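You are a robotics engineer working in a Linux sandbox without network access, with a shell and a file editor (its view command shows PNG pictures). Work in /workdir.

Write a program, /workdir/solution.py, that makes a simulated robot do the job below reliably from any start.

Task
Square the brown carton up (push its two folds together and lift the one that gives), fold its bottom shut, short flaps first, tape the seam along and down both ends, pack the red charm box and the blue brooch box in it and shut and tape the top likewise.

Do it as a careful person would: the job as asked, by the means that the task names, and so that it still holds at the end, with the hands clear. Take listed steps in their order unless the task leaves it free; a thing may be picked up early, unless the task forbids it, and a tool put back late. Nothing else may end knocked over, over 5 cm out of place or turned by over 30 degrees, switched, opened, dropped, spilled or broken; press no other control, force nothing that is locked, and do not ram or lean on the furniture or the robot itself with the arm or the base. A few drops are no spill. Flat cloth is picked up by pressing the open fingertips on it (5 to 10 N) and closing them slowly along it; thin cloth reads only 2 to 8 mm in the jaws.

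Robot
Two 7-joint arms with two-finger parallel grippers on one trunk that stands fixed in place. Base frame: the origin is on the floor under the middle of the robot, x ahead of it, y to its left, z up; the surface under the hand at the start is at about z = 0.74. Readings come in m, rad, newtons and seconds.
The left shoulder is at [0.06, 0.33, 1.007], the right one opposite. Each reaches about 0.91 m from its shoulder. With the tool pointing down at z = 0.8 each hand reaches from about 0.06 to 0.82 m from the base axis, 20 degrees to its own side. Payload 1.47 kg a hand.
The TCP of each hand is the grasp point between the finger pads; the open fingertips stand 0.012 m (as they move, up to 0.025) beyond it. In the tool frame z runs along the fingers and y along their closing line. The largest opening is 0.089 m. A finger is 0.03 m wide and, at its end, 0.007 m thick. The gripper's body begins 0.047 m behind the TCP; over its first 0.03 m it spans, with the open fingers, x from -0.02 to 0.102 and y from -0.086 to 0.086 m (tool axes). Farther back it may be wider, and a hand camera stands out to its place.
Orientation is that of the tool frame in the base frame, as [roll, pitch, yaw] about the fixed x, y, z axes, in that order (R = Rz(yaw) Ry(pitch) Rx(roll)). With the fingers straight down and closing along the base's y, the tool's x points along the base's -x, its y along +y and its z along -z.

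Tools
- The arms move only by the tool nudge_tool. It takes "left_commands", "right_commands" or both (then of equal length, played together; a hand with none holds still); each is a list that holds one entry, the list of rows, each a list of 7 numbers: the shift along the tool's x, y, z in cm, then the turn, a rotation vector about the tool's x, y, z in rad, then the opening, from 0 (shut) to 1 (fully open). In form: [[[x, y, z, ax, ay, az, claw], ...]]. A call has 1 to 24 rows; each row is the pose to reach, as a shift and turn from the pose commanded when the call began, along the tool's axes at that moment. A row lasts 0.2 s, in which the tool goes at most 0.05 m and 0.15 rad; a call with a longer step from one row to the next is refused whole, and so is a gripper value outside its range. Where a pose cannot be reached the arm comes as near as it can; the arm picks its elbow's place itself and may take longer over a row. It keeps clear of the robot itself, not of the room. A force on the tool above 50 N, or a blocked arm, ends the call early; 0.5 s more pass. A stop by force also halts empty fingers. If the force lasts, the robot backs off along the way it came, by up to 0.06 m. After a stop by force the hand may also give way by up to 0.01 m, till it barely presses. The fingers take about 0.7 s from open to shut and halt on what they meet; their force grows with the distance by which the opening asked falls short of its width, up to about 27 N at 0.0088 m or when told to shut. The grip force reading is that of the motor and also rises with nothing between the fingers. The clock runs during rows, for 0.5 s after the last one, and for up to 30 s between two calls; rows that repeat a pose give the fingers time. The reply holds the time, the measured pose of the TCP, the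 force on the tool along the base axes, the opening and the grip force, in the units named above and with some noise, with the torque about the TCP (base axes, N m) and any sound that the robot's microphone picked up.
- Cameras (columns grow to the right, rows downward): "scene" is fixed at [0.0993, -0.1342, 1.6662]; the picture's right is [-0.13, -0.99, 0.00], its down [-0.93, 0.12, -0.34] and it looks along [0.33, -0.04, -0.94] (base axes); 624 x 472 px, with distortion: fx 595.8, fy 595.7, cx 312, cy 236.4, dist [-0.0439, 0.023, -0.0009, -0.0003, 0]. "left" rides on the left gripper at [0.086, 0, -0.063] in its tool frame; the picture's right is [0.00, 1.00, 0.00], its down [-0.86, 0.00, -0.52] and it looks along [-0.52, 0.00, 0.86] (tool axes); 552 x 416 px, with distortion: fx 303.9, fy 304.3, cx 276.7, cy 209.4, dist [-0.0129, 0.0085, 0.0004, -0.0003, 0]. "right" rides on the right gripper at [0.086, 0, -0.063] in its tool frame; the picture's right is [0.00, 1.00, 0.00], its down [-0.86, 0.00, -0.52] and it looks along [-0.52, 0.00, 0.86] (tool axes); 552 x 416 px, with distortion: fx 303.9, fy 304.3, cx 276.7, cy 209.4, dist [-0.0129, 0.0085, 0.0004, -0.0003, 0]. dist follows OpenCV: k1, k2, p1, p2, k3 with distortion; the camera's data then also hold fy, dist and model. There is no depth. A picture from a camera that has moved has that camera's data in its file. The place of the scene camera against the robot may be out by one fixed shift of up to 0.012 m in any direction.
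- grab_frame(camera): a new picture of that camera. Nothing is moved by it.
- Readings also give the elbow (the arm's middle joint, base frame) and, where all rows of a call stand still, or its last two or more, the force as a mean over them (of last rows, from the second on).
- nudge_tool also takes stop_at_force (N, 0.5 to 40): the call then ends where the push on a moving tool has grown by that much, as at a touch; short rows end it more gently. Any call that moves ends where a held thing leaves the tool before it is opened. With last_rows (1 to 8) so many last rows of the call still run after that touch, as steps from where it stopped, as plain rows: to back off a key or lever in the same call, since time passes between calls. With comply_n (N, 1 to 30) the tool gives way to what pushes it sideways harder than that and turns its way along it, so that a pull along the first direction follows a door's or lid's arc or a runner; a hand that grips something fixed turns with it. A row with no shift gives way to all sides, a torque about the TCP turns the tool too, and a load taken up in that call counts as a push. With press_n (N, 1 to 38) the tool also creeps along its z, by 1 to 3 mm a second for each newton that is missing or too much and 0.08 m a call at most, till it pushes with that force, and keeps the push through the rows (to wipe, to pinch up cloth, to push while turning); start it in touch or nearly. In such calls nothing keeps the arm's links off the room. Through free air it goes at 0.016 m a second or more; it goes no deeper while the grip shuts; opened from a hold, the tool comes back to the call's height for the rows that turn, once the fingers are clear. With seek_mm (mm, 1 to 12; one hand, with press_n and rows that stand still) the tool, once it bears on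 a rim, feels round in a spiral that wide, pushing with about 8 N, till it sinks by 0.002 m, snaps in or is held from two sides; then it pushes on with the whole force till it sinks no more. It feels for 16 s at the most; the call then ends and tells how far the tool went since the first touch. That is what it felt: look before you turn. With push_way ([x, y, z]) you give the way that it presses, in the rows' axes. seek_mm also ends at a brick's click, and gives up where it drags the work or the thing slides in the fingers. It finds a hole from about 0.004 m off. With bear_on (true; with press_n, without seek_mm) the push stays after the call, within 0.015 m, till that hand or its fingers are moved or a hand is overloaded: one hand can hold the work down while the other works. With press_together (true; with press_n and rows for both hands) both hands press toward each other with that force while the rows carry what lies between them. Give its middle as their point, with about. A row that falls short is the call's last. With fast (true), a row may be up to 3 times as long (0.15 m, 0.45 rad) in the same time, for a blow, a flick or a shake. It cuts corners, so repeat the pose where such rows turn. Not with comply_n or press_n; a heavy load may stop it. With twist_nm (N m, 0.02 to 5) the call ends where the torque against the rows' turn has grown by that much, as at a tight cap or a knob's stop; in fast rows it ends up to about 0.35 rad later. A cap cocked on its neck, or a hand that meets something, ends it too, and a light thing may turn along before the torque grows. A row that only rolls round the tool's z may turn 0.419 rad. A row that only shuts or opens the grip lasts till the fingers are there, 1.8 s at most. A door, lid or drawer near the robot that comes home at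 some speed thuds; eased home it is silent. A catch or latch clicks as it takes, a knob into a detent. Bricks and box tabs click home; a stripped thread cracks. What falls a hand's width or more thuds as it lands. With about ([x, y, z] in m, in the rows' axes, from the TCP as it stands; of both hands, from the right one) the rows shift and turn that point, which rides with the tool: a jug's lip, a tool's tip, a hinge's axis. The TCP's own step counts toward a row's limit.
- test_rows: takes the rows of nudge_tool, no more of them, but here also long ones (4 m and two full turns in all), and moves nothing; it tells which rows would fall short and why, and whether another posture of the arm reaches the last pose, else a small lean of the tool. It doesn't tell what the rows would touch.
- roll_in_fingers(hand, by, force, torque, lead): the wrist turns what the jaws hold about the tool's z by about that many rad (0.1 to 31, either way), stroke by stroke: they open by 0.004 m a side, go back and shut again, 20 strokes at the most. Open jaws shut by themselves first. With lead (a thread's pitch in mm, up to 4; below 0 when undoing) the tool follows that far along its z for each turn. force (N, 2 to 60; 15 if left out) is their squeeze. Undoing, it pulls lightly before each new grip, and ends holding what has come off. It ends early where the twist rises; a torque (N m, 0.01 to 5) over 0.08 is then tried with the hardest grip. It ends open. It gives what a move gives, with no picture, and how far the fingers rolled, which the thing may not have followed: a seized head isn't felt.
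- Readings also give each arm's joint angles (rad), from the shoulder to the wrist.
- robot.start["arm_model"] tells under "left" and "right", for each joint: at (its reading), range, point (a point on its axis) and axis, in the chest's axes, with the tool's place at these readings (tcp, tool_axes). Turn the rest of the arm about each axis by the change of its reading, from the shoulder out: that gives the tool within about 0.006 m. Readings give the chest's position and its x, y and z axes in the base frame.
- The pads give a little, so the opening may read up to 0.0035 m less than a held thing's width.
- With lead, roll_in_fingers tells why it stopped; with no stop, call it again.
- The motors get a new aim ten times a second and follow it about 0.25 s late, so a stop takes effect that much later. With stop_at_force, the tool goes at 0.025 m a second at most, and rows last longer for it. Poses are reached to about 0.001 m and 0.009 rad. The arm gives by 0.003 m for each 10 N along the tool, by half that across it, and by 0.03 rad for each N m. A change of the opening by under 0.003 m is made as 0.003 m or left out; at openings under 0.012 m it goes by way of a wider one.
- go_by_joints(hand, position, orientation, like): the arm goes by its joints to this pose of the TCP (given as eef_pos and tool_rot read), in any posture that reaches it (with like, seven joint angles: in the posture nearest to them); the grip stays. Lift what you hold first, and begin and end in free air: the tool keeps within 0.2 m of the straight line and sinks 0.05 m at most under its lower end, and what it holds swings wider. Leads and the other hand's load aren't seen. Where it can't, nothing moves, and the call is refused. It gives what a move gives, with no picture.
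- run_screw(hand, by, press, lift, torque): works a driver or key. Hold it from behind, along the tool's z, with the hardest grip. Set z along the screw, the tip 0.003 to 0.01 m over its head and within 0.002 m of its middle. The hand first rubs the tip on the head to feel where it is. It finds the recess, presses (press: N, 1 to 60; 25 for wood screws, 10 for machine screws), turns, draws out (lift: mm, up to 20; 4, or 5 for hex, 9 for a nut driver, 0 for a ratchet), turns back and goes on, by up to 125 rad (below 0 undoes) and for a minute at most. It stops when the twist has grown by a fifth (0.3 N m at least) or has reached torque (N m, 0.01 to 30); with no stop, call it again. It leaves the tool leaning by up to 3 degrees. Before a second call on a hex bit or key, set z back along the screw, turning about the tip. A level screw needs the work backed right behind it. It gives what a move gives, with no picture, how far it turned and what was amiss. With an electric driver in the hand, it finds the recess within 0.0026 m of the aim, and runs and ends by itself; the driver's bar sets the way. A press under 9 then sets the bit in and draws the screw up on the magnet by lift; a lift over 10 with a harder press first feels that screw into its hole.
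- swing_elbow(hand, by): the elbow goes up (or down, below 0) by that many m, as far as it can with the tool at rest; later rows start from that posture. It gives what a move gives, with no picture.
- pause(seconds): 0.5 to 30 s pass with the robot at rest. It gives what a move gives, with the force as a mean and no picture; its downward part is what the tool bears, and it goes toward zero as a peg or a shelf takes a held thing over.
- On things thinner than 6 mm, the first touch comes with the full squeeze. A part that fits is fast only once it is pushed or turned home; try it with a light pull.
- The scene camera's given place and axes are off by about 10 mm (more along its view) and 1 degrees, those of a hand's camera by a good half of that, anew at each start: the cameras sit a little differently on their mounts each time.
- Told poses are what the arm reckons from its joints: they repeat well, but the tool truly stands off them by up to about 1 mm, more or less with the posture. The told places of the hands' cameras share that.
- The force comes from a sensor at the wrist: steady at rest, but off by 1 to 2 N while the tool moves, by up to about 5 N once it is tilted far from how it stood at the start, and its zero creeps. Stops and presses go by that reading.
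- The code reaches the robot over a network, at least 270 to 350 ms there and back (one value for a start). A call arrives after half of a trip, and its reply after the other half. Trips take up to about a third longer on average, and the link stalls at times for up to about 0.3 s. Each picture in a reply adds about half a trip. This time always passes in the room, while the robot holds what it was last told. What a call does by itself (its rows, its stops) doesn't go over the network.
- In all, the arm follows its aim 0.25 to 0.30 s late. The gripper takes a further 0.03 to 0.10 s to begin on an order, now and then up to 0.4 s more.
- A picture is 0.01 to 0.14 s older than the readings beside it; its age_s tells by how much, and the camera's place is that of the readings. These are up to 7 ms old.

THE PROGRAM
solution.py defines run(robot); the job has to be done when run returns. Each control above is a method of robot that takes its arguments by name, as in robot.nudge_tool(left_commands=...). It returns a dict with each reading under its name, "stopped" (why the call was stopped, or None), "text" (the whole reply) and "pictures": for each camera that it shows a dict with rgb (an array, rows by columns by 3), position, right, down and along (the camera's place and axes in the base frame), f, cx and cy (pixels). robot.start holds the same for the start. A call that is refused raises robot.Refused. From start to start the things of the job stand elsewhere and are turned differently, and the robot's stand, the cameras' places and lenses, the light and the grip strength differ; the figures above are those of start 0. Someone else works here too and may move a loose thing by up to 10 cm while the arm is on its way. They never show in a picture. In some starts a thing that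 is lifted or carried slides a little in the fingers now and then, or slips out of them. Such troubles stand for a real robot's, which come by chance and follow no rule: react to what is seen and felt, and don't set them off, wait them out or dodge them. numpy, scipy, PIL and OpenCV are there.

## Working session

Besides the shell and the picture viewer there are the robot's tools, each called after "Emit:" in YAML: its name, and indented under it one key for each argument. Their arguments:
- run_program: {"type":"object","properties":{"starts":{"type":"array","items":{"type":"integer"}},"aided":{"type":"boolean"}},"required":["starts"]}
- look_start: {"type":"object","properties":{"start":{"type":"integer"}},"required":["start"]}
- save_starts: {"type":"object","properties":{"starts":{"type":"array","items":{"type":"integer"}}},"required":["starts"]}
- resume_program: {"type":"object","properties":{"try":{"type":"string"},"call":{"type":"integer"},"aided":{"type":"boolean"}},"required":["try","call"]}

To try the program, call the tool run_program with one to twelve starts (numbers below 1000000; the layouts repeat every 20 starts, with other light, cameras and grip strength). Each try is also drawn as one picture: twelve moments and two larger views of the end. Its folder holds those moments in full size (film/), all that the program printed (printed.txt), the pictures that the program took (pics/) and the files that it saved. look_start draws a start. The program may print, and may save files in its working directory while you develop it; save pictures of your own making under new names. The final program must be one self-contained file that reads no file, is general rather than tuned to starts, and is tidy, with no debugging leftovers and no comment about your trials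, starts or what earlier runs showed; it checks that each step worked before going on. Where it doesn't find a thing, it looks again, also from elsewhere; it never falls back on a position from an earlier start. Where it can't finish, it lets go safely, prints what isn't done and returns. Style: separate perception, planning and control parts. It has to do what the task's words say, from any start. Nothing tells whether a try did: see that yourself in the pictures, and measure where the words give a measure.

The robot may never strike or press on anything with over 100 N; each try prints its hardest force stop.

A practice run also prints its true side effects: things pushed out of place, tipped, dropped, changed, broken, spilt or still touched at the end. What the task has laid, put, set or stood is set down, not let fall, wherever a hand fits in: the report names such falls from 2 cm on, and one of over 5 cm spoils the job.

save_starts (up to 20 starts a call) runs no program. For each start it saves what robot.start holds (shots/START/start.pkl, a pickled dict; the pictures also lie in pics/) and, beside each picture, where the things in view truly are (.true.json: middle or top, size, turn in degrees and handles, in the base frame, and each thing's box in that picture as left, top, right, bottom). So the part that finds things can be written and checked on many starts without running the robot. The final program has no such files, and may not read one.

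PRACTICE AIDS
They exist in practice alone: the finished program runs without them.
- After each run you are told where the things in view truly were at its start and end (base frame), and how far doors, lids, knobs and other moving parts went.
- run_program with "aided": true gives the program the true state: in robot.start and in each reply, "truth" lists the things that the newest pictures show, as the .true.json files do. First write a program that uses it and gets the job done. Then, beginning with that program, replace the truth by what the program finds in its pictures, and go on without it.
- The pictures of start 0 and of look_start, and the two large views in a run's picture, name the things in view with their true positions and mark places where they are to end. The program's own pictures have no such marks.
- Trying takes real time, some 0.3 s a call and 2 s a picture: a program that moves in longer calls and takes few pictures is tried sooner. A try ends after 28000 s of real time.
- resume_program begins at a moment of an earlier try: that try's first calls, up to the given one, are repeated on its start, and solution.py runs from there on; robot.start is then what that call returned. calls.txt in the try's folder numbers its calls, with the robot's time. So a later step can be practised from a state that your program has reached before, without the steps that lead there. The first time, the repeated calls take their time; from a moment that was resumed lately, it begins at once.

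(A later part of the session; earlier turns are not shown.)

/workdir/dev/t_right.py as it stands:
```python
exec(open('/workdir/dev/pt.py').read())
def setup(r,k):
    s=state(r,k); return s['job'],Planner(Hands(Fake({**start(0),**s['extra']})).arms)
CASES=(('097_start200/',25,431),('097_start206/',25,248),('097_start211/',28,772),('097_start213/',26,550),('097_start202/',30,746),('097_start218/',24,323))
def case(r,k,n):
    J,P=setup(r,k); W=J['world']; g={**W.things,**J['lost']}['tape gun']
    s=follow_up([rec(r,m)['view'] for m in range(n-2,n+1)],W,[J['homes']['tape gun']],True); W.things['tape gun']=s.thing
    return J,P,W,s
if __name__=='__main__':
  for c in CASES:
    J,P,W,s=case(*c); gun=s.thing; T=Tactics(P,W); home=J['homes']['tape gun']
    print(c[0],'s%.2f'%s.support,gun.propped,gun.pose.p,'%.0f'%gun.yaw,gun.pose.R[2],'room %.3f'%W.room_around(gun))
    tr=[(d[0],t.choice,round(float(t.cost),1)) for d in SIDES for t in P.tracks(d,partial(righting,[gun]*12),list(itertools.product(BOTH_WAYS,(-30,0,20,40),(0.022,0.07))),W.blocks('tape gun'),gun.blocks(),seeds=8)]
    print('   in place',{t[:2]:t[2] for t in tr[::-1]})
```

```bash
cd /workdir && cat src/40_watching.py src/80_job.py | head -c 29000
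```

```text
# ======================================================================================
# Perception: keeping track
# ======================================================================================


def enough_support(thing):
    if isinstance(thing, Gun) and (thing.upper_side > 0 or thing.propped):
        return 0.55
    return 0.6 if isinstance(thing, Carton) else 0.4


def believed(sighting):
    return sighting.support >= enough_support(sighting.thing)


class Eyes:
    """Takes pictures and corrects them by what is known of each camera."""

    def __init__(self, hands):
        self.hands, self.mounts, self.greys = hands, {}, {}

    def calibrate(self, views):
        self.mounts = calibrate(views)
        for camera, mount in self.mounts.items():
            self.greys[camera] = table_tint([view.correct(mount, (0, 0)) for view in views if view.camera == camera])
        for view in views:
            self.corrected(view)

    def corrected(self, view):
        return view.correct(self.mounts[view.camera], self.greys[view.camera])

    def look(self, *cameras):
        return [self.corrected(self.hands.picture(camera)) for camera in cameras or ("scene", *SIDES)]


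def first_world(views):
    """The table and all that is on it, from pictures alone."""
    table = find_table(views)
    leaflet = table and find_leaflet(views, table)
    if not table:
        raise Setback("the table was not found")
    world = World(table, leaflet or [Block.between((0.34, 0, 0), (TABLE_DEPTH, table.width, TABLE + 0.28), table.pose)])
    for thing in (Carton.flat(), Gun.lying(), Box.lying("red"), Box.lying("blue")):
        sighting = find([view.without(distractions(world, thing)) for view in views], thing, table)
        if not believed(sighting):
            raise Setback(f"the {thing.name} was not found")
        world.things[thing.name] = sighting.thing
    world.things["carton"] = right_way_round(views, world.things["carton"]).thing
    return world


def distractions(world, thing):
    """Blocks round the other things, which may hide a small thing or be taken for it."""
    others = [known for name, known in world.things.items() if thing.name not in (name, "carton")]
    return [block for known in others for block in known.blocks()]


def unhidden(views, world, thing):
    """The views, blind where other things are in front of a thing."""
    def in_front(view, block):
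        return block.distance(np.linspace(thing.skin(), view.pose.p, 60)).min() < 0.015

    return [view.without([block for block in distractions(world, thing) if in_front(view, block)]) for view in views]


def follow_up(views, world, guesses, anywhere=False):
    """The best sighting of a thing that is in one of some states: where it is expected, near there, or anywhere."""
    def merit(sighting):
        """A box's pale base looks like the table, so that does not count against it."""
        return sighting.support - (0 if isinstance(sighting.thing, Box) else 4 * bare_share(views, sighting.thing))

    def best_of(sightings):
        return max(sightings, key=lambda sighting: merit(sighting) + 0.04 * (sighting is sightings[0]))

    def doubtful(sighting):
        return sighting.support < enough_support(sighting.thing) + 0.15

    views = [view.without(distractions(world, guesses[0])) for view in views]
    best = best_of([refine(views, guess) for guess in guesses])
    if doubtful(best):
        best = best_of([find(views, guess, world.table, 0.13, 60) for guess in guesses])
    if anywhere:
        best = best_of([best] + [find(views, guess, world.table) for guess in guesses + guesses[0].upsets()])
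    if anywhere and doubtful(best):
        propped = [find(views, guess, world.table) for guess in guesses[0].proppings()]
        best = best_of([best] + [seen for seen in propped if believed(seen) and seen.support > best.support + 0.15])
    return best


def has_moved(views, world, thing):
    """Whether a thing is not where it is expected, or else fits clearly better elsewhere."""
    here, best = refine(unhidden(views, world, thing), thing), follow_up(views, world, [thing])
    likelier = best if best.support > here.support + 0.15 else here
    return here.support < HIDDEN or likelier.thing.distance(thing) > 0.018


# ======================================================================================
# The job
# ======================================================================================

ATTEMPTS = 5
UNMOVED = 0.006


class Held(NamedTuple):
    """A thing as it lay, the pose on it at which the tool took it, and the opening that frees it."""
    thing: Thing
    grasp: Pose
    open_grip: float


class Bench:
    """Keeps track of where things are, and brings the hands to them."""

    def __init__(self, robot):
        self.hands = Hands(robot)
        self.planner = Planner(self.hands.arms)
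        self.eyes, self.mover, self.worker = Eyes(self.hands), Mover(self.hands, self.planner), Worker(self.hands)
        self.world, self.rounds = None, 0
        self.views, self.rivals = [], []
        self.held, self.lost, self.doubted, self.homes = {}, {}, {}, {}

    @property
    def carton(self):
        return self.world.things["carton"]

    @property
    def tactics(self):
        return Tactics(self.planner, self.world)

    def adopt(self, world):
        self.world, self.mover.blocks, self.mover.middle = world, world.blocks, world.middle

    def expect(self, carton, *rivals):
        """Note the state that the carton should be in, and others that it may be in instead."""
        self.world.things["carton"], self.rivals = carton, list(rivals)

    def in_hand(self, side):
        thing, grasp, _ = self.held[side]
        return replace(thing, pose=self.hands.pose(side).carry(grasp.inverse()))

    def look(self, *cameras):
        hiding = [block for side in self.held for block in self.in_hand(side).blocks()]
        return [view.without(hiding) for view in self.eyes.look(*cameras)]

    def tour(self):
        """Bring the free hands' cameras to one viewpoint after another, a little elsewhere each time round."""
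        shift = 0.05 * heading(110 * self.rounds) * bool(self.rounds)
        self.rounds += 1
        self.mover.stand_by()
        for side in [side for side in SIDES if side not in self.held]:
            out = self.hands.arms[side].mirror
            y = out * 0.25 - 0.1
            for eye, target, rolls in (((0.33, y, 1.2), (0.62, -0.12, TABLE), (150, 180, 210)),
                                       ((0.38, y - out * 0.22, 1.22), (0.62, out * 0.1 - 0.1, TABLE), (90, -90)),
                                       ((0.36, y - out * 0.05, 1.19), (0.7, -0.12, 0.8), (0,)),
                                       ((0.42, y, 1.28), (0.48, y - out * 0.06, TABLE), (0,))):
                if self.mover.point_camera(side, eye + shift, vec(*target), rolls):
                    yield side
            self.mover.stand_by(side)
        yield from ("scene", *SIDES)

    def survey(self):
        """Look at the table from many places, which also tells how the cameras sit."""
        self.views = [self.hands.picture(camera) for camera in self.tour()]
        self.eyes.calibrate(self.views)
        self.adopt(first_world(self.views))

    def update(self, sought=()):
        """Take over what the latest views show; returns the names of the things that they do."""
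        seen = set()
        for name, thing in {**self.world.things, **self.lost}.items():
            guesses = [thing, *self.rivals] if name == "carton" else [thing]
            sighting = follow_up(self.views, self.world, guesses, name in sought or name in self.lost)
            if believed(sighting):
                self.world.things[name] = sighting.thing
                self.lost.pop(name, None)
                seen.add(name)
        return seen

    def stand_back(self):
        self.mover.stand_by()
        self.views = self.look()

    def review(self, *wanted):
        """See where everything is; look from other places for the carton and what else is wanted."""
        self.stand_back()
        missing = {"carton", *wanted} - self.update()
        if missing:
            self.views = [view for camera in self.tour() for view in self.look(camera)]
            missing -= self.update(missing)
        if missing:
            raise Setback(f"the {missing.pop()} was not found")
        self.rivals = []

    def locate(self, name):
        if name in self.lost:
            self.review(name)
        return self.world.things[name]

    def approach(self, name, planning):
        """Bring the hands over a thing that is still where it was seen; returns the plan and its paths.

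        The hands hide much of it there, so less is asked of that view each time a free one shows it unmoved.
        """
        plan, confirmed = None, 0
        for _ in range(ATTEMPTS):
            thing = self.locate(name)
            plan = plan if confirmed else planning(thing)
            if not plan:
                raise Cramped(f"the hands have no room at the {name}")
            self.mover.begin(plan, thing)
            views = unhidden(self.look("scene", *plan.tracks), self.world, thing)
            sighting = refine(views, thing)
            clear = sighting.support >= enough_support(thing) * (0.6 if confirmed else 1.0)
            there = clear and sighting.thing.distance(thing) < (0.02 if confirmed else 0.01)
            if there:
                thing = self.world.things[name] = refine(views + unhidden(self.views, self.world, thing), thing).thing
            if there or confirmed > 1:
                paths = plan.paths(thing)
                self.worker.play(paths, "hover")
                return plan, paths
            self.review(name)
            confirmed = confirmed + 1 if self.world.things[name].distance(thing) < UNMOVED else 0
        raise Setback(f"the {name} does not keep still")

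    def close_in(self, name, planning):
        """Go on till the hands all but touch the thing, and take a last look, unless that has misled here before."""
        plan, paths = self.approach(name, planning)
        self.worker.approach(paths, "near")
        thing, doubted = self.world.things[name], self.doubted.pop(name, None)
        misleading = doubted and doubted.distance(thing) < UNMOVED
        if not misleading and has_moved(self.look("scene", *paths), self.world, thing):
            self.doubted[name] = thing
            self.worker.approach(paths, "hover")
            raise Setback(f"the {name} has moved")
        return plan, paths

    def work_on_carton(self, planning, action, outcomes=None):
        """Do something to the carton and see what has become of it; outcomes gives its likely states."""
        plan, paths = self.close_in("carton", planning)
        self.expect(*(outcomes(self.carton) if outcomes else [plan.goal]), self.carton)
        action(paths)
        self.review()

    def set_right(self, name, planning):
        """Turn a thing that has fallen; how it then lies is to be seen anew."""
        plan, paths = self.close_in(name, planning)
        self.lost[name] = self.world.things[name] = plan.goal
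        self.worker.carry(paths)

    def pick_up(self, name, planning, grasp, width, load):
        paths = self.close_in(name, planning)[1]
        (side, path), = paths.items()
        self.worker.grasp(paths, width)
        self.hands.load[side], self.mover.cares[side] = load, carrying_cares(grasp, self.world.table)
        self.held[side] = Held(self.world.things.pop(name), grasp, path["near"][0].grip)
        self.homes.setdefault(name, self.held[side].thing)
        self.worker.play(paths, "lift", step=0.012)

    def present_grasp(self, side):
        """The tool's pose on the thing that it holds, which may have slid in the fingers; None if too far to tell."""
        if not self.hands.holds(side):
            raise Setback("the hand lost what it held")
        thing, grasp, _ = self.held[side]
        if thing.upper_side < 1:
            return grasp
        sighting = refine_held(self.eyes.look(side), self.in_hand(side), grasp.p)
        if sighting.support < 0.3:
            return None
        return sighting.thing.pose.inverse().carry(self.hands.pose(side)).gripping(grasp.grip)

    def sound_grasp(self, side, leeway):
        """The present grasp; what has slid too far is put down, to be taken anew."""
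        grasp, held, palm = self.present_grasp(side), self.held[side], vec(0, 0, -0.1)
        if not grasp or norm(grasp.points(palm) - held.grasp.points(palm)) > leeway:
            self.mover.stand_by(other(side))
            self.put_down(side)
            raise Setback(f"the {held.thing.name} had slid in the fingers")
        return grasp

    def put_down(self, side, there=None):
        """Put what is held at a place; with none given, the gun goes to its own and a box to where it lay."""
        thing, grasp, open_grip = self.held[side]
        there = there or (self.homes[thing.name] if isinstance(thing, Gun) else thing)
        plan = self.tactics.put_back(there, side, grasp, open_grip)
        if not plan:
            raise Setback(f"the place for the {there.name} is out of reach")
        self.mover.begin(plan, there)
        self.worker.set_down({side: putting_back(there, self.present_grasp(side) or grasp, open_grip)})
        self.let_go(side)
        self.world.things[there.name] = there
        self.review(there.name)

    def let_go(self, side):
        self.hands.load[side], self.mover.cares[side] = NO_LOAD, ()
        return self.held.pop(side).thing

    def recover(self):
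        """After a setback, get clear and see how things stand."""
        for side in [side for side in self.held if not self.hands.holds(side)]:
            thing = self.let_go(side)
            self.lost[thing.name] = thing
        if self.world:
            self.worker.withdraw(self.carton)
            self.review()


class Job(Bench):
    """Each step looks, plans, acts and checks; after a Setback it can be run again."""

    def __init__(self, robot):
        super().__init__(robot)
        self.berth_way, self.packed, self.rips = None, [], Counter()
        self.troubles = Setback, robot.Refused

    def square(self):
        for limit in (EASY, HARD, HARD):
            if self.carton.skew < 45 and worst([self.tactics.square(self.carton)]) > limit:
                self.work_on_carton(self.tactics.drag_to_square, self.worker.drag)
        if self.carton.skew < SQUARE_ENOUGH:
            self.work_on_carton(self.tactics.square, self.worker.square,
                                lambda carton: [carton.opened(skew) for skew in (84, 70, 50, 30)])
        if self.carton.skew < SQUARE_ENOUGH:
            raise Setback("the carton is not square")

    def turn_up(self, end):
        def need(carton):
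            return [self.tactics.fold_short(carton) if end == BOTTOM else self.tactics.carry(carton, carton, 0.02)]

        for _ in range(6):
            if self.carton.upper_end == end:
                return
            self.work_on_carton(lambda carton: self.tactics.tip_toward(carton, end, need), self.worker.tip)
        raise Setback("the carton did not turn over")

    def carry_carton(self, planning):
        action = self.worker.tip if self.carton.long_flaps.max() > LONG_FOLDED else self.worker.carry
        self.work_on_carton(partial(planning, lift=0.005 if self.packed else 0.02), action)

    def make_room(self, need):
        """Carry the carton to where what comes next is easy, unless it is so already."""
        for limit in (EASY, HARD):
            if worst(need(self.carton)) > limit:
                self.carry_carton(partial(self.tactics.carry_for, need=need))

    def fold_short(self, end):
        self.turn_up(end)
        for deepest in SHORT_FOLD + vec(0, 10):
            if self.carton.short_flaps.min() < SHORT_FOLDED:
                if not self.tactics.fold_short(self.carton):
                    self.make_room(lambda carton: [self.tactics.fold_short(carton)])
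                self.work_on_carton(partial(self.tactics.fold_short, deepest=deepest), self.worker.fold_short,
                                    lambda carton: [carton.folded(angle) for angle in (SHORT_REST, SHORT_REST / 2)])
        if self.carton.short_flaps.min() < SHORT_FOLDED:
            raise Setback("the short flaps did not stay down")

    def fold_long(self, end):
        self.fold_short(end)
        if self.carton.long_flaps.max() < LONG_FOLDED:
            self.make_room(self.tactics.for_taping)
        if self.carton.long_flaps.min() < LONG_FOLDED:
            self.work_on_carton(self.tactics.fold_long, self.worker.fold_long, lambda carton: [
                carton.folded(90, angles) for angles in (LONG_REST, (LONG_REST, 0), (0, LONG_REST))])
        if self.carton.long_flaps.min() < LONG_FOLDED:
            raise Setback("the long flaps did not fold")

    def pick_up_gun(self, side):
        self.pick_up(Gun.name, partial(self.tactics.take_gun, side=side), GUN_GRASP, HANDLE_HIGH[1] - HANDLE_LOW[1],
                     gun_load(GUN_GRASP))

    def right_gun(self):
        """The left hand takes a gun that it can pass to the right one; any other is set right where it is."""
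        gun = self.locate(Gun.name)
        home = self.homes.get(Gun.name, gun)
        if self.tactics.take_gun(gun, "left") and self.tactics.passing_place(home):
            self.pick_up_gun("left")
        else:
            self.set_right(Gun.name, partial(self.tactics.right_gun, home=home))

    def take_gun(self):
        for _ in range(ATTEMPTS):
            if "left" in self.held:
                self.put_down("left", self.tactics.passing_place(self.homes[Gun.name]))
            if "right" in self.held:
                return
            if self.tactics.take_gun(self.locate(Gun.name)):
                return self.pick_up_gun("right")
            self.right_gun()
        raise Cramped("the hands have no room at the tape gun")

    def tape(self, end):
        if not self.is_taped(end):
            self.lay_tape(end)
            self.mover.retire("left")
            self.put_gun_back()
            if not self.is_taped(end):
                raise Setback("the tape does not cover the seam and both ends")
        self.expect(self.carton.sealed())
        self.rips.clear()

    def lay_tape(self, end):
        if self.carton.upper_end != end or not self.tactics.tape(self.carton):
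            self.put_gun_back()
            self.fold_long(end)
            self.make_room(self.tactics.for_taping)
        self.take_gun()
        plans = self.tactics.tape(self.carton)
        if not plans:
            raise Setback("the seam is out of the gun's reach")
        rolling, shut, steady = plans
        self.mover.begin(rolling, self.carton)
        self.mover.begin(shut, self.carton)
        views = self.look("scene", "left")
        sighting = refine(views, self.carton)
        if sighting.support < 0.4 or sighting.thing.distance(self.carton) > 0.015:
            raise Setback("the carton has moved")
        self.expect(refine(views + self.views, self.carton).thing)
        grasp, (direction,) = self.sound_grasp("right", 0.025), rolling.tracks["right"].choice
        taper = Taper(self.worker, taping(self.carton, grasp, direction), direction, self.rips)
        self.expect(self.carton.folded(90, 90), self.carton.folded(90, LONG_REST))
        with self.worker.holding(shut.paths(self.carton)):
            taper.start()
        self.mover.stand_by("left")
        taper.cross()
        self.mover.begin(steady, self.carton)
        with self.worker.holding(steady.paths(self.carton)):
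            taper.finish()

    def is_taped(self, end):
        return self.carton.upper_end == end and self.carton.long_flaps.min() > SHUT and not self.tape_is_missing()

    def tape_is_missing(self):
        """An end that the pictures leave in doubt is looked at from close by; out of reach, the sound has to tell."""
        carton = self.carton
        for end in BOTH_WAYS:
            wall = level_frame(carton, carton.lid_height - 0.03, end).carry(Pose(X * HALF_LENGTH, np.eye(3)))
            eyes = [wall.points(vec(x, y, z)) for x, z in ((0.17, 0.22), (0.11, 0.2), (0.12, 0.27))
                    for y in (0, 0.1, -0.1)]
            if not all(tape_shown(self.views, carton, end)):
                if any(self.mover.point_camera("left", eye, wall.p) for eye in eyes):
                    self.views += self.look("left")
        self.mover.stand_by()
        shown = {end: tape_shown(self.views, carton, end) for end in (0, *BOTH_WAYS)}
        return (any(False in stretches for stretches in shown.values())
                or any(None in shown[end] and self.rips[end] < len(shown[end]) for end in BOTH_WAYS))

    def put_gun_back(self):
        home = self.homes.get(Gun.name)
        if home and (self.held or not self.locate(Gun.name).lies_like(home)):
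            self.take_gun()
            self.put_down("right")
            if not self.locate(Gun.name).lies_like(home):
                raise Setback("the tape gun is not in its place")
        self.homes.pop(Gun.name, None)

    def take_box(self, name):
        if not self.held:
            box = self.locate(name)
            self.pick_up(name, self.tactics.take_box, box_grasp(box), 2 * box.half[1], box_load(box))
        return next(iter(self.held))

    def make_way(self):
        """Put down what is held, take the carton away from a fallen gun, or put the nearest box further off."""
        for side in self.held:
            return self.put_down(side)
        home = self.homes.get(Gun.name)
        if home and self.tactics.carry_aside(self.carton, home, 0.02):
            return self.carry_carton(partial(self.tactics.carry_aside, home=home))
        for box in sorted(self.world.boxes, key=lambda box: box.blocks()[0].distance(self.world.middle)):
            take = self.tactics.take_box(box)
            there = take and self.tactics.out_of_the_way(box, *take.tracks)
            if there:
                return self.put_down(self.take_box(box.name), there)

    def for_packing(self, carton):
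        return self.tactics.for_packing(carton, [self.berth_way] if self.packed else BERTH_WAYS)

    def prepare_packing(self):
        self.make_room(self.for_packing)
        plans = self.for_packing(self.carton)
        if worst(plans) == np.inf:
            raise Cramped("the carton cannot be packed where it stands")
        self.berth_way, = (track.choice for track in plans[0].tracks.values())

    def is_inside(self, box):
        """Look into the carton for a box, from right above it if it does not show at once."""
        if shows_inside(self.views, self.carton, box, self.packed):
            return True
        for side in SIDES:
            if self.mover.point_camera(side, at_height(self.carton.pose.p, TABLE + 0.4), self.carton.pose.p):
                return shows_inside(self.look(side), self.carton, box, self.packed)
        return False

    def ready_box(self, name):
        """See to it that a box lies so that a hand can take it and bring it into the carton."""
        for _ in range(3):
            self.locate(name)
            if worst(self.tactics.for_packing(self.carton, [self.berth_way])) > HARD:
                self.prepare_packing()
            if not self.locate(name).on_end:
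                return
            self.set_right(name, self.tactics.lay_down)

    def put_in(self, name):
        """Bring a box into the carton; till it has been seen there, it counts as lost."""
        if not self.held:
            self.ready_box(name)
        side = self.take_box(name)
        box = self.held[side].thing
        self.approach("carton", lambda carton: self.tactics.pack(carton, box, side, self.berth_way))
        grasp = self.sound_grasp(side, 0.011)
        self.worker.set_down({side: packing(self.carton, box, grasp, *self.berth_way)})
        self.lost[name] = self.let_go(side)
        self.stand_back()

    def pack(self, name):
        if name not in self.lost or not self.is_inside(self.lost[name]):
            self.put_in(name)
            if not self.is_inside(self.lost[name]):
                raise Setback(f"the {name} is not in the carton")
        self.mover.stand_by()
        self.packed.append(self.lost.pop(name))
        self.update()

    def steps(self):
        def closing(name, end):
            return [(f"fold the {name}'s short flaps", partial(self.fold_short, end)),
                    (f"fold the {name}'s long flaps", partial(self.fold_long, end)),
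                    ("take the tape gun", self.take_gun),
                    (f"tape the {name}", partial(self.tape, end)),
                    ("put the tape gun back", self.put_gun_back)]

        return [("find the things", self.survey),
                ("square the carton up", self.square),
                ("turn its bottom up", partial(self.turn_up, BOTTOM)),
                *closing("bottom", BOTTOM),
                ("turn its top up", partial(self.turn_up, TOP)),
                ("set it ready for packing", self.prepare_packing),
                ("pack the red box", partial(self.pack, "red box")),
                ("pack the blue box", partial(self.pack, "blue box")),
                *closing("top", TOP)]

    def attempt(self, name, step):
        """Try a step till it works; tells whether it did."""
        trouble = None
        for _ in range(ATTEMPTS):
            try:
                if trouble:
                    self.recover()
                if isinstance(trouble, Cramped):
                    self.make_way()
                step()
                return True
            except self.troubles as setback:
                trouble = setback
                print(f"Could not {name} yet: {setback}")
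        return False

    def give_up(self):
        """Get clear, and put down what is held: where it lay, or else right below the hand."""
        with suppress(*self.troubles):
            self.recover()
        for side in list(self.held):
            with suppress(*self.troubles):
                self.put_down(side)
        for side, held in self.held.items():
            with suppress(*self.troubles):
                self.worker.set_down_here(side, held.open_grip)

    def do(self):
        steps = self.steps()
        while steps and self.attempt(*steps[0]):
            del steps[0]
        if steps:
            self.give_up()
            print("Not done:", "; ".join(name for name, _ in steps))
```

```bash
cd /workdir && cat src/40_watching.py src/80_job.py | tail -c +29001; cat src/90_run.py; ls runs/102_start174 | head -20; tail -30 runs/102_start174/log.txt
```

```text
def run(robot):
    Job(robot).do()
calls.txt
film
film.png
log.txt
odd.txt
pics
printed.txt
q.txt
solution.py
state_01.pkl
state_02.pkl
state_03.pkl
state_04.pkl
state_05.pkl
state_06.pkl
state_07.pkl
state_08.pkl
state_09.pkl
state_10.pkl
state_11.pkl
   #789 see tape gun s0.19 err -6,43,3/2.2 up [ 0.4 -0.9  0. ] at [ 0.709 -0.486] 5
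   #792 see 519,55,168 sk87 90,90,90,90 s0.95 err 0,1,2/0.1 | sk87 B90,90,90,90 T90,90,90,90 @508,-22
   #792 see tape gun s0.19 err -6,44,3/3.0 up [ 0.4 -0.9  0. ] at [ 0.709 -0.484] 6
   #831 see 519,54,168 sk87 90,90,90,90 s0.95 err -0,0,2/0.1 | sk87 B90,90,90,90 T90,90,90,90 @508,-22
   #831 see tape gun s0.00 err 16,62,-21/21.2 up [ 0.  0. -1.] at [ 0.726 -0.374] 24
Could not put the tape gun back yet: the tape gun was not found
   #831 saved 29
   #834 see 520,55,168 sk87 90,90,90,90 s0.95 err 0,1,2/0.1 | sk87 B90,90,90,90 T90,90,90,90 @508,-22
   #834 see tape gun s0.20 err -6,44,3/3.1 up [ 0.4 -0.9  0. ] at [ 0.709 -0.484] 6
   #837 see 520,55,168 sk87 90,90,90,90 s0.95 err 0,1,2/0.1 | sk87 B90,90,90,90 T90,90,90,90 @508,-22
   #837 see tape gun s0.21 err -6,43,3/2.1 up [ 0.4 -0.9  0. ] at [ 0.71  -0.487] 5
   #872 see 520,54,168 sk87 90,90,90,90 s0.92 err -0,0,2/0.0 | sk87 B90,90,90,90 T90,90,90,90 @508,-22
   #872 see tape gun s0.00 err 16,62,-21/21.2 up [ 0.  0. -1.] at [ 0.726 -0.374] 24
Could not put the tape gun back yet: the tape gun was not found
   #872 saved 30
   #875 see 520,55,168 sk87 90,90,90,90 s0.94 err -0,1,2/0.1 | sk87 B90,90,90,90 T90,90,90,90 @508,-22
FAIL #875 reach)),
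               key=lambda sighting: sighting.support, default=Sighting(thing, 0.0))
  File "solution.py", line 1100, in <genexpr>
    return max((refine(views, guess) for guess in guesses + [thing] * bool(reach)),
                ~~~~~~^^^^^^^^^^^^^^
  File "solution.py", line 1065, in refine
    change, support = fit_outline(views, lambda x: thing.varied(x).solids(), thing.doubts())
                      ~~~~~~~~~~~^^^^^^^^^^^^^^^^^^^^^^^^^^^^^^^^^^^^^^^^^^^^^^^^^^^^^^^^^^^
  File "solution.py", line 1043, in fit_outline
    shapes = np.array([np.concatenate([solid.vertices for solid in solids_for((x + nudge) * doubts)])
                       for nudge in np.r_[np.zeros((1, len(x))), 0.01 * np.eye(len(x))]])
ValueError: setting an array element with a sequence. The requested array has an inhomogeneous shape after 1 dimensions. The detected shape was (7,) + inhomogeneous part.

end #875 t=1518 real 2213
```

```bash
cd /workdir && cat exp/drops.py; cat dev/pt.py; cat dev/ed.py; cat dev/t_cases.py
```

```text
def PRE_(job,R):
    rng=np.random.default_rng(int(abs(np.asarray(R.start['pictures']['scene']['rgb'],float).sum()))%100000 if 'scene' in R.start.get('pictures',{}) else 1)
    H,M=job.hands,job.mover; st=dict(leg=0,want=-1,count=None)
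    TN={'tape gun':'red tape gun','red box':'red charm box','blue box':'blue brooch box'}
    at0=job.attempt
    def attempt(name,step):
        st.update(leg=0,want=int(rng.integers(2)) if name.startswith('tape') else 0 if name.startswith('pack') else -1,count=None)
        return at0(name,step)
    type(job).attempt=lambda s,*a:attempt(*a)
    ro0=M.routes
    def routes(goals,order):
        r=ro0(goals,order)
        for side in r or ():
            if side in job.held:
                n=int(np.ceil(np.abs(np.diff([H.joints(side),*r[side]],axis=0)).max(1)/LOADED_STRIDE).sum())
                if st['leg']==st['want']: st.update(count=int(rng.integers(n))+1,of=n); st['k']=st['count']
                st['leg']+=1
        return r
    M.routes=routes
    def go(**a):
        rep=Proxy_.__getattr__(R,'go_by_joints')(**a); side=a['hand']
        if st['count'] and side in job.held and not rep['stopped']:
            st['count']-=1
            if not st['count']:
                g=H.aim[side].grip; o=min(1.0,rep[side+'_opening']/JAW_SPAN+0.14); H.note(rep); th=job.in_hand(side)
                rep=dict(R.nudge_tool(**{side+'_commands':[[[0,0,0,0,0,0,o]]*5]}))
                rep=dict(R.nudge_tool(**{side+'_commands':[[[0,0,0,0,0,0,g]]]})); rep['stopped']='TESTDROP held thing left'
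                print('   #%d DROP %s leg %d hop %d/%d at %s'%(R.n,th.name,st['want'],st['k'],st['of'],th.blocks()[0].centre))
        return rep
    R.go_by_joints=go
    rc0=job.recover; cnt=[20]
    def recover():
        cnt[0]+=1; save_(job,cnt[0]); print('   #%d saved %d'%(R.n,cnt[0])); return rc0()
    type(job).recover=lambda s:recover()
    p0=G_['print']
    G_['print']=lambda *a:p0('   '+a[0],*a[1:]) if 'TESTDROP' in str(a[0]) else p0(*a)
exec(open('/workdir/dev/ld.py').read()); exec(open('/workdir/dev/harness.py').read().split('def run(robot)')[0])
def state(r,k): return loads_(open(glob.glob('/workdir/runs/%s/state_%02d.pkl'%(r if r[-1]=='/' else r+'*',k),recursive=True)[0],'rb').read())
def rec(r,n):
    d=loads_(open(glob.glob('/workdir/runs/%s/v%04d.pkl'%(r if r[-1]=='/' else r+'*',n),recursive=True)[0],'rb').read())
    v=View(d['camera'],{**d['pic'],'rgb':cv2.imdecode(d['pic']['rgb'],1)},d['spheres'])
    if d['mounts']: v.correct(d['mounts'][v.camera],d['greys'][v.camera])
    d['view']=v; return d
def draw(v,*things,col=(0,255,0)):
    im=v.rgb.copy()
    for th in things:
        S=th.solids(); V=np.concatenate([s.vertices for s in S]); a,b,sh,n,c=outline(v,S)
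        for p in v.project(V[a]*(1-sh)+V[b]*sh): cv2.circle(im,(int(p[0]+.5),int(p[1]+.5)),1,col,-1)
    return im
def ns(r): return [int(x[-8:-4]) for x in sorted(glob.glob('/workdir/runs/%s/v[0-9]*.pkl'%r))]
def lines(r,*keys): return [(int(l.split('#')[1].split()[0]),l.strip()) for l in open('/workdir/runs/'+r+'/log.txt') if '#' in l and all(k in l for k in keys)]
def runs(p): return [x.split('/')[-1]+'/' for x in sorted(glob.glob('/workdir/runs/%s*'%p))]
import glob,os
def P(f):
    return '/workdir/'+f if os.path.exists('/workdir/'+f) else glob.glob('/workdir/src/%s*'%f)[0]
def sub(f,a,b):
    f=P(f); s=open(f).read(); assert s.count(a)==1,(f,a[:60],s.count(a)); open(f,'w').write(s.replace(a,b))
def between(f,a,b,new):
    f=P(f); s=open(f).read(); i=s.index(a); j=s.index(b,i+1) if b else len(s); open(f,'w').write(s[:i]+new+s[j:])
import os,sys; os.environ['F']=''
exec(open('/workdir/dev/pt.py').read()); __name__='x'
exec(open('/workdir/dev/t_right.py').read().split('\n',1)[1].split("if __name__")[0])
C=[(c[0],case(*c)) for c in CASES if c[0][9:12] in sys.argv[1:]]
exec(open('/workdir/dev/dry.py').read().split("if __name__")[0].replace("exec(open('/workdir/dev/wl.py').read())",""))
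pr=print
for r,(J,P,W,s) in C:
    j=Dry(Kin(int(r[9:12]))); j.log=[]; j.done=set(); vars(j).update({a:b for a,b in J.items() if a in vars(j)}); j.lost={}; j.adopt(W); j.mover.blocks=lambda:ROBOT_STAND; j.mover.stand_by(); j.adopt(W); t0=time.time()
    def print(*a): j.log.append('<'+str(a[0]).split(': ')[-1][:50]+'>')
    ok=j.attempt('x',j.put_gun_back); print=pr; print(r,ok,'%.0fs'%(time.time()-t0),*j.log,flush=True)
```

```bash
cd /workdir && cat src/60_tactics.py
```

```text
# ======================================================================================
# Planning: who does what, and where the carton is to stand for it
# ======================================================================================

SHORT_FOLD = 135
SHORT_REST, LONG_REST = 70, 48
SQUARE_ENOUGH, SHORT_FOLDED, LONG_FOLDED, SHUT = 70, 55, 27, 80
EASY, HARD = 0.9, 2.5
STATIONS = 600
BOTH_WAYS, EITHER = (1, -1), ((1,), (-1,))
BERTH_WAYS = tuple(itertools.product(BOTH_WAYS, BOTH_WAYS))
PINCHES = tuple(itertools.product((45, 55), (-20, 0, 20)))
SHUT_HOLDS = tuple((camera, *way) for camera in BOTH_WAYS for way in ((0, 0), (-15, 0), (15, 25), (-15, -25)))
STEADY_HOLDS = tuple(itertools.product(BOTH_WAYS, (20, 45), (0, 70, 135)))


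class Plan(NamedTuple):
    """skill gives the skill for the thing as it is seen last; tracks tells each hand's part in it."""
    skill: Callable
    tracks: dict
    goal: Thing = None

    @property
    def cost(self):
        return max(track.cost for track in self.tracks.values())

    def paths(self, thing):
        skill = self.skill(thing)
        return {side: skill(*track.choice) for side, track in self.tracks.items()}


def worst(plans):
    return max(plan.cost for plan in plans) if plans and None not in plans else np.inf


def cheapest(plans):
    return min(filter(None, plans), key=lambda plan: plan.cost, default=None)


def places_around(home, turns):
    """The gun at its own place and ever further from it, mostly toward the middle of the table."""
    shifts = sorted(itertools.product(np.linspace(-0.2, 0.08, 8), np.linspace(-0.08, 0.28, 10)), key=norm)
    return [home.moved(*shift, by) for shift in shifts for by in turns]


def gun_load(grasp):
    return np.c_[grasp.inverse().points(Gun.SPHERES[:, :3]), Gun.SPHERES[:, 3]]


def box_load(box):
    centres = np.linspace(-1, 1, 4)[:, None] * X * (box.half[0] - box.half[1] / 2)
    return np.c_[box_grasp(box).inverse().points(centres), np.full(4, norm(box.half[1:]))]


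class Tactics:
    """Each method returns None where there is no way."""

    def __init__(self, planner, world):
        self.planner, self.world = planner, world

    def two_handed(self, carton, skill, variants, goal=None):
        work = carton.blocks() + (goal.blocks() if goal else [])
        tracks = self.planner.pair(skill(carton), list(variants), self.world.blocks("carton"), work)
        return tracks and Plan(skill, tracks, goal)

    def one_handed(self, thing, skill, choices, goal=None, sides=SIDES, **options):
        found = [Plan(skill, {side: track}, goal) for side in sides for track in self.planner.tracks(
            side, skill(thing), list(choices), self.world.blocks(thing.name), thing.blocks(), **options)[:1]]
        return cheapest(found)

    def passes(self, course, margin=0.008):
        """Whether a thing keeps clear of everything on a course, or at least comes no nearer."""
        room = [self.world.room_around(thing) for thing in course]
        return min(room) > min(margin, room[0] - margin / 3)

    def slides(self, start, goal):
        level = glide(start, goal, 0).inverse()
        return [replace(start, pose=glide(start, goal, t).carry(level.carry(start.pose))) for t in np.linspace(0, 1, 7)]

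    def drag(self, carton, goal):
        if not self.passes(self.slides(carton, goal)):
            return None
        spots = ((0.15, 0.0), (0.14, 0.095), (0.14, -0.095))
        plans = [self.two_handed(carton, lambda seen: partial(dragging, seen, goal),
                                 itertools.product([spot], (0, 20), (0, 90, -90)), goal) for spot in spots]
        return cheapest(plans)

    def square(self, carton):
        if self.world.room(carton.opened(OVERFOLD).skin(), "carton") < 0.008:
            return None
        return self.two_handed(carton, lambda seen: partial(squaring, seen), EITHER)

    def tip(self, carton, axis, sense, goal):
        swing = wrap(bearing(goal.pose.R[:, axis]) - bearing(carton.pose.R[:, axis]))
        course = partial(quarter_turn, axis=axis, sense=sense, spot=goal.pose.p, swing=swing)
        if abs(swing) > 80 or not self.passes(course(carton)):
            return None
        return self.two_handed(carton, lambda seen: partial(tipping, course(seen), axis, sense), PINCHES, goal)

    def carry(self, carton, goal, lift):
        """By a long flap while they stand, else between both hands."""
        if carton.long_flaps.max() > LONG_FOLDED:
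            return cheapest(self.tip(carton, axis, 0, goal) for axis in (0, 1))
        if not self.passes(self.slides(carton, goal)):
            return None
        return self.one_handed(carton, lambda seen: partial(carrying, seen, goal, lift),
                               list(itertools.product(BOTH_WAYS, BOTH_WAYS)), goal)

    def fold_short(self, carton, deepest=SHORT_FOLD):
        return self.two_handed(carton, lambda seen: partial(short_folding, seen, deepest), [()])

    def fold_long(self, carton):
        lead = np.diff(carton.long_flaps)[0] * carton.upper_end
        return cheapest(self.two_handed(carton, lambda seen, first=first: partial(long_folding, seen, first), [()])
                        for first in BOTH_WAYS if first * lead > -20)

    def tape(self, carton, grasp=GUN_GRASP):
        """The gun's plan, and those of the hand that holds the carton ahead of the gun and behind it."""
        blocks, work = self.world.blocks("carton", Gun.name), carton.blocks()
        helps = ((shutting, ("hover", "near", "climb", "onto", "start"), SHUT_HOLDS),
                 (steadying, ("corner", "down", "cut", "leave"), STEADY_HOLDS))

        @cache
        def holds(skill, variants, direction):
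            choices = [(direction, *variant) for variant in variants]
            return self.planner.tracks("left", partial(skill, carton), choices, blocks, work)[:40]

        best = None
        for gun in self.planner.tracks("right", partial(taping, carton, grasp), EITHER, blocks, work,
                                       gun_load(grasp), seeds=24)[:14]:
            if best and gun.cost > worst(best) - 0.15:
                break
            plans = [Plan(lambda seen: partial(taping, seen, grasp), {"right": gun})]
            for skill, stages, variants in helps:
                hold = next((t for t in holds(skill, variants, *gun.choice) if gun.gap_during(stages, t) > 0.006), None)
                if hold is None:
                    break
                plans.append(Plan(partial(partial, skill), {"left": hold}))
            if len(plans) == 3 and worst(plans) < worst(best):
                best = plans
        return best

    def take_gun(self, gun, side="right"):
        if gun.upper_side < 1:
            return None
        return self.one_handed(gun, lambda seen: partial(gun_taking, seen), [()], sides=[side], seeds=60)

    def passing_place(self, home):
        """The gun at a free place near its own, where the left hand can put it and the right hand take it."""
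        def free(there):
            return self.world.table.inset(there.roll_centre) > 0.05 and self.world.room_around(there) > 0.02

        return next((there for there in filter(free, places_around(home, (0, -25, -50, -75, 25)))
                     if worst([self.take_gun(there, side) for side in SIDES]) < HARD), None)

    def lead_gun(self, gun, there, ways, over):
        """Bring a fallen gun to a place; over tells whether one that is the wrong way up is tilted there."""
        rest, tilts = gun.settled(), (20, 40, 58, 74) if over and gun.upper_side < 0 else (0,)
        spot = there if gun.upper_side else there.rolled(90 * np.sign(rest.pose.R[2, 1]))
        goal = rest.placed(spot.pose.p, there.yaw)
        course = righting_course(gun, goal, tilts)
        course.append(there if gun.upper_side >= 0 else course[-1].upsets()[-1] if over else goal)
        rolls = np.array([state.roll_centre for state in course[4:]])
        if self.world.table.inset(rolls).min() < 0.05 or not self.passes(course, 0.015):
            return None
        return self.one_handed(gun, lambda seen: partial(righting, righting_course(seen, goal, tilts)), ways,
                               course[-1], seeds=8)

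    def gun_reaches(self, gun, cants):
        """The ways in which a hand can get at a fallen gun, canted to its side by one of some angles."""
        return [way for way in itertools.product(BOTH_WAYS, (0, 20, 40), (0.022, 0.07), cants)
                if self.one_handed(gun, lambda seen: partial(gun_reaching, seen), [way], seeds=8)]

    def right_gun(self, gun, home):
        """Bring a fallen gun to lie where it can be taken, or a step nearer to that, or at least into the open."""
        def best(places, ways, over=True, takeable=False):
            plans = filter(None, (self.lead_gun(gun, there, ways, over) for there in places if ways))
            return cheapest(itertools.islice((plan for plan in plans if not takeable or self.take_gun(plan.goal)), 4))

        def helps(there):
            return gun.upper_side < 1 or gun.propped or there.distance(gun) > 0.1

        def frees(there):
            return self.world.room_around(gun.settled().placed(there.pose.p, there.yaw)) > room + 0.03

        upright, room = self.gun_reaches(gun, [0]), self.world.room_around(gun)
        goals = places_around(home, (0, 25, -25))
        halts = [halt for by in (0, 45, -45, 90, -90, 135, -135, 180) for halt in places_around(home, [by])[::2]]
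        steps = self.planner.random.normal(size=(400, 3)) * (0.12, 0.12, 60)
        nearby = sorted((home.placed(gun.pose.p, gun.yaw).moved(*step) for step in steps), key=home.distance)
        return (gun.upper_side >= 0 and best(goals + nearby, upright, takeable=True)
                or best(filter(helps, halts + nearby), upright)
                or best(filter(frees, nearby), upright or self.gun_reaches(gun, (15, -15)), over=False))

    def put_back(self, thing, side, grasp, open_grip):
        return self.one_handed(thing, lambda seen: partial(putting_back, seen), [(grasp, open_grip)],
                               sides=[side], seeds=60)

    def take_box(self, box):
        if box.on_end:
            return None
        return self.one_handed(box, lambda seen: partial(box_taking, seen), EITHER, seeds=8)

    def lay_down(self, box):
        """Lay a box that stands on an end at the nearest place where it can then be taken."""
        def lay(there):
            goal = Box.lying(box.colour).placed(there.pose.p, there.yaw - 90)
            clear = self.world.table.inset(goal.skin()).min() > 0.01 and self.world.room_around(goal) > 0.02
            if not (clear and self.passes(self.slides(box, there)) and self.take_box(goal)):
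                return None
            return self.one_handed(box, lambda seen: partial(laying_down, seen, there),
                                   list(itertools.product(BOTH_WAYS, (30, 45, 60))), goal, seeds=8)

        shifts = sorted(itertools.product(np.linspace(-0.1, 0.1, 5), repeat=2), key=norm)
        places = (box.moved(*shift, by) for shift in shifts for by in (0, 60, -60, 120, -120))
        return next((plan for plan in map(lay, places) if worst([plan]) < HARD), None)

    def pack(self, carton, box, side, way):
        return self.one_handed(carton, lambda seen: partial(packing, seen, box, box_grasp(box)), [way],
                               sides=[side], seeds=8)

    def out_of_the_way(self, box, side):
        """The box at a place further from the middle of the table, where a hand can put it and take it again."""
        def remoteness(there):
            return there.blocks()[0].distance(self.world.middle)

        def free(there):
            return table.inset(there.skin()).min() > 0.015 and self.world.room(there.skin(), box.name) > 0.035

        table = self.world.table
        spots = table.pose.points(level_grid(np.arange(0.06, 0.45, 0.03), np.arange(0.05, table.width, 0.02), 0.0))
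        yaws = bearing(table.pose.R[:, 0]) + vec(0, 180)
        places = [box.placed(spot, yaw) for spot in spots.reshape(-1, 3) for yaw in yaws]
        places = sorted((there for there in places if remoteness(there) > remoteness(box) + 0.03), key=remoteness)
        return next((there for there in filter(free, reversed(places))
                     if worst([self.put_back(there, side, box_grasp(box), 1.0), self.take_box(there)]) < EASY), None)

    def given(self, thing):
        return Tactics(self.planner, self.world.having(thing))

    def for_taping(self, carton):
        """All that shutting and taping the carton takes where it stands."""
        plans = self.tape(carton.folded(90, LONG_REST))
        return plans and [*plans, self.fold_long(carton), self.given(carton).take_gun(self.world.things[Gun.name])]

    def for_packing(self, carton, ways):
        """All that packing the carton and folding its short flaps takes where it stands, the boxes' plans first."""
        boxes, fold, then = self.world.boxes, self.fold_short(carton), self.given(carton)
        takes = [fold and (then.lay_down(box) if box.on_end else then.take_box(box)) for box in boxes]
        if None in takes:
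            return None
        packs = [[self.pack(carton, take.goal or box, *take.tracks, way) for box, take in zip(boxes, takes)]
                 for way in ways]
        return [*min(packs, key=worst), *takes, fold]

    def stations(self, carton, yaws, overhang=-0.008, margin=0.02):
        """The carton at some of the places and turns where it stands on the table, clear of everything."""
        table, level, (body,) = self.world.table, level_frame(carton, 0.0), carton.blocks()
        skin, corners = level.inverse().points(carton.skin()[::2]), self.world.corners("carton")
        spots = level_grid(np.arange(0.08, 0.3, 0.015), np.arange(0.2, table.width - 0.2, 0.015), 0.0)
        spots, found = table.pose.points(spots).reshape(-1, 1, 3), []
        for yaw in yaws:
            points, around = spots + skin @ turn(UP, yaw).T, level.points((corners - spots) @ turn(UP, yaw))
            room = np.minimum(self.world.room(points, "carton"), body.distance(around).min(1))
            footing = table.inset(points[:, skin[:, 2] < TABLE + 0.012]).min(1)
            found += [(spot[0], yaw) for spot in spots[(room > margin) & (footing > -overhang)]]
        return [carton.placed(*found[index]) for index in self.planner.random.permutation(len(found))[:STATIONS]]

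    def best_move(self, carton, stations, need, move, enough=8):
        """The plan that brings the carton to a station where what it needs next is easiest done.

        need gives the plans for that at a station. Stations are tried in turn, then round the best one.
        """
        rated = {}

        def rate(index):
            cost = worst(need(stations[index]))
            plan = cost < np.inf and move(stations[index])
            effort = max(plan.cost, 0.6) + carton.distance(stations[index]) if plan else np.inf
            rated[index] = cost + 0.5 * effort, plan

        def ranked():
            return sorted((index for index in rated if rated[index][1]), key=lambda index: rated[index][0])

        def with_errors(index):
            errors = ((0.006, 0.005, 2.5), (-0.006, 0.005, -2.5), (0.0, -0.007, 0.0))
            return rated[index][0] + np.mean([min(3.0, worst(need(stations[index].moved(*e)))) for e in errors])

        for index in range(len(stations)):
            rate(index)
            if len(ranked()) >= enough:
                break
        if not ranked():
            return None
        best, untried = stations[ranked()[0]], set(range(len(stations))) - set(rated)
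        for index in sorted(untried, key=lambda i: best.distance(stations[i]))[:2 * enough]:
            rate(index)
        return rated[min(ranked()[:4], key=with_errors)][1]

    def drag_to_square(self, carton):
        """A slide to where the flat carton can be squared up, or else to where such a slide can begin."""
        def onward(there):
            drags = (self.drag(there, goal) for goal in sorted(goals, key=there.distance)[:8])
            return [next(filter(None, drags), None)]

        yaws = [yaw for yaw in np.r_[-130:-49:5, 50:131:5] if abs(wrap(yaw - carton.yaw)) < 125]
        goals, slide = self.stations(carton, yaws, 0.06, 0.012), partial(self.drag, carton)
        plan = self.best_move(carton, goals, lambda there: [self.square(there)], slide, 16)
        goals = [] if plan else list(filter(self.square, goals))
        if goals:
            halts = self.stations(carton, carton.yaw + np.arange(-60, 61, 10), 0.13)
            return self.best_move(carton, halts, onward, slide)
        return plan

    def carry_for(self, carton, need, lift):
        stations = self.stations(carton, carton.yaw + np.arange(-120, 121, 8))
        return self.best_move(carton, stations, need, lambda there: self.carry(carton, there, lift))

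    def carry_aside(self, carton, home, lift):
        """Carry the carton well away from a fallen gun, and leave the gun's own place free."""
        def gap(there):
            return there.blocks()[0].distance(skin).min()

        def suits(there):
            then = self.given(there)
            return gap(there) > gap(carton) + 0.04 and then.world.room_around(home) > 0.025 and then.take_gun(home)

        skin = self.world.things[Gun.name].skin()
        stations = sorted(self.stations(carton, carton.yaw + np.arange(-60, 61, 10)), key=gap, reverse=True)
        plans = (self.carry(carton, there, lift) for there in filter(suits, stations))
        return next((plan for plan in plans if worst([plan]) < HARD), None)

    def tips(self, carton, end):
        """The quarter turns that bring an end nearer to being up: axis, sense and the carton after it."""
        turns = [(axis, sense, carton.tipped(carton.pose.R[:, axis], 90 * sense).settled())
                 for axis in (0, 1) for sense in BOTH_WAYS if abs(carton.pose.R[2, axis]) < 0.5]
        return [turned for turned in turns if turned[2].upper_end * end > carton.upper_end * end]

    def tip_toward(self, carton, end, need):
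        """A quarter turn toward having an end up, or else a swing on the table that makes one possible."""
        def onward(there):
            if there.upper_end == end:
                return need(there)
            return [cheapest(self.tip(there, *turned) for turned in self.tips(there, end))]

        def swings(axis):
            return np.arange(-30, 31, 10) - wrap(bearing(carton.pose.R[:, axis]) + 90, 180)

        def search(axis, sense, tipped):
            if abs(swings(axis).mean()) > 62 or not self.planner.pair(
                    partial(tipping, [carton] * 2, axis, sense), list(PINCHES), self.world.blocks("carton")):
                return None
            return self.best_move(carton, self.stations(tipped, tipped.yaw + swings(axis)), onward,
                                  partial(self.tip, carton, axis, sense), 5)

        return (cheapest(search(*turned) for turned in self.tips(carton, end))
                or cheapest(search(axis, 0, carton) for axis in {turned[0] for turned in self.tips(carton, end)}))
```

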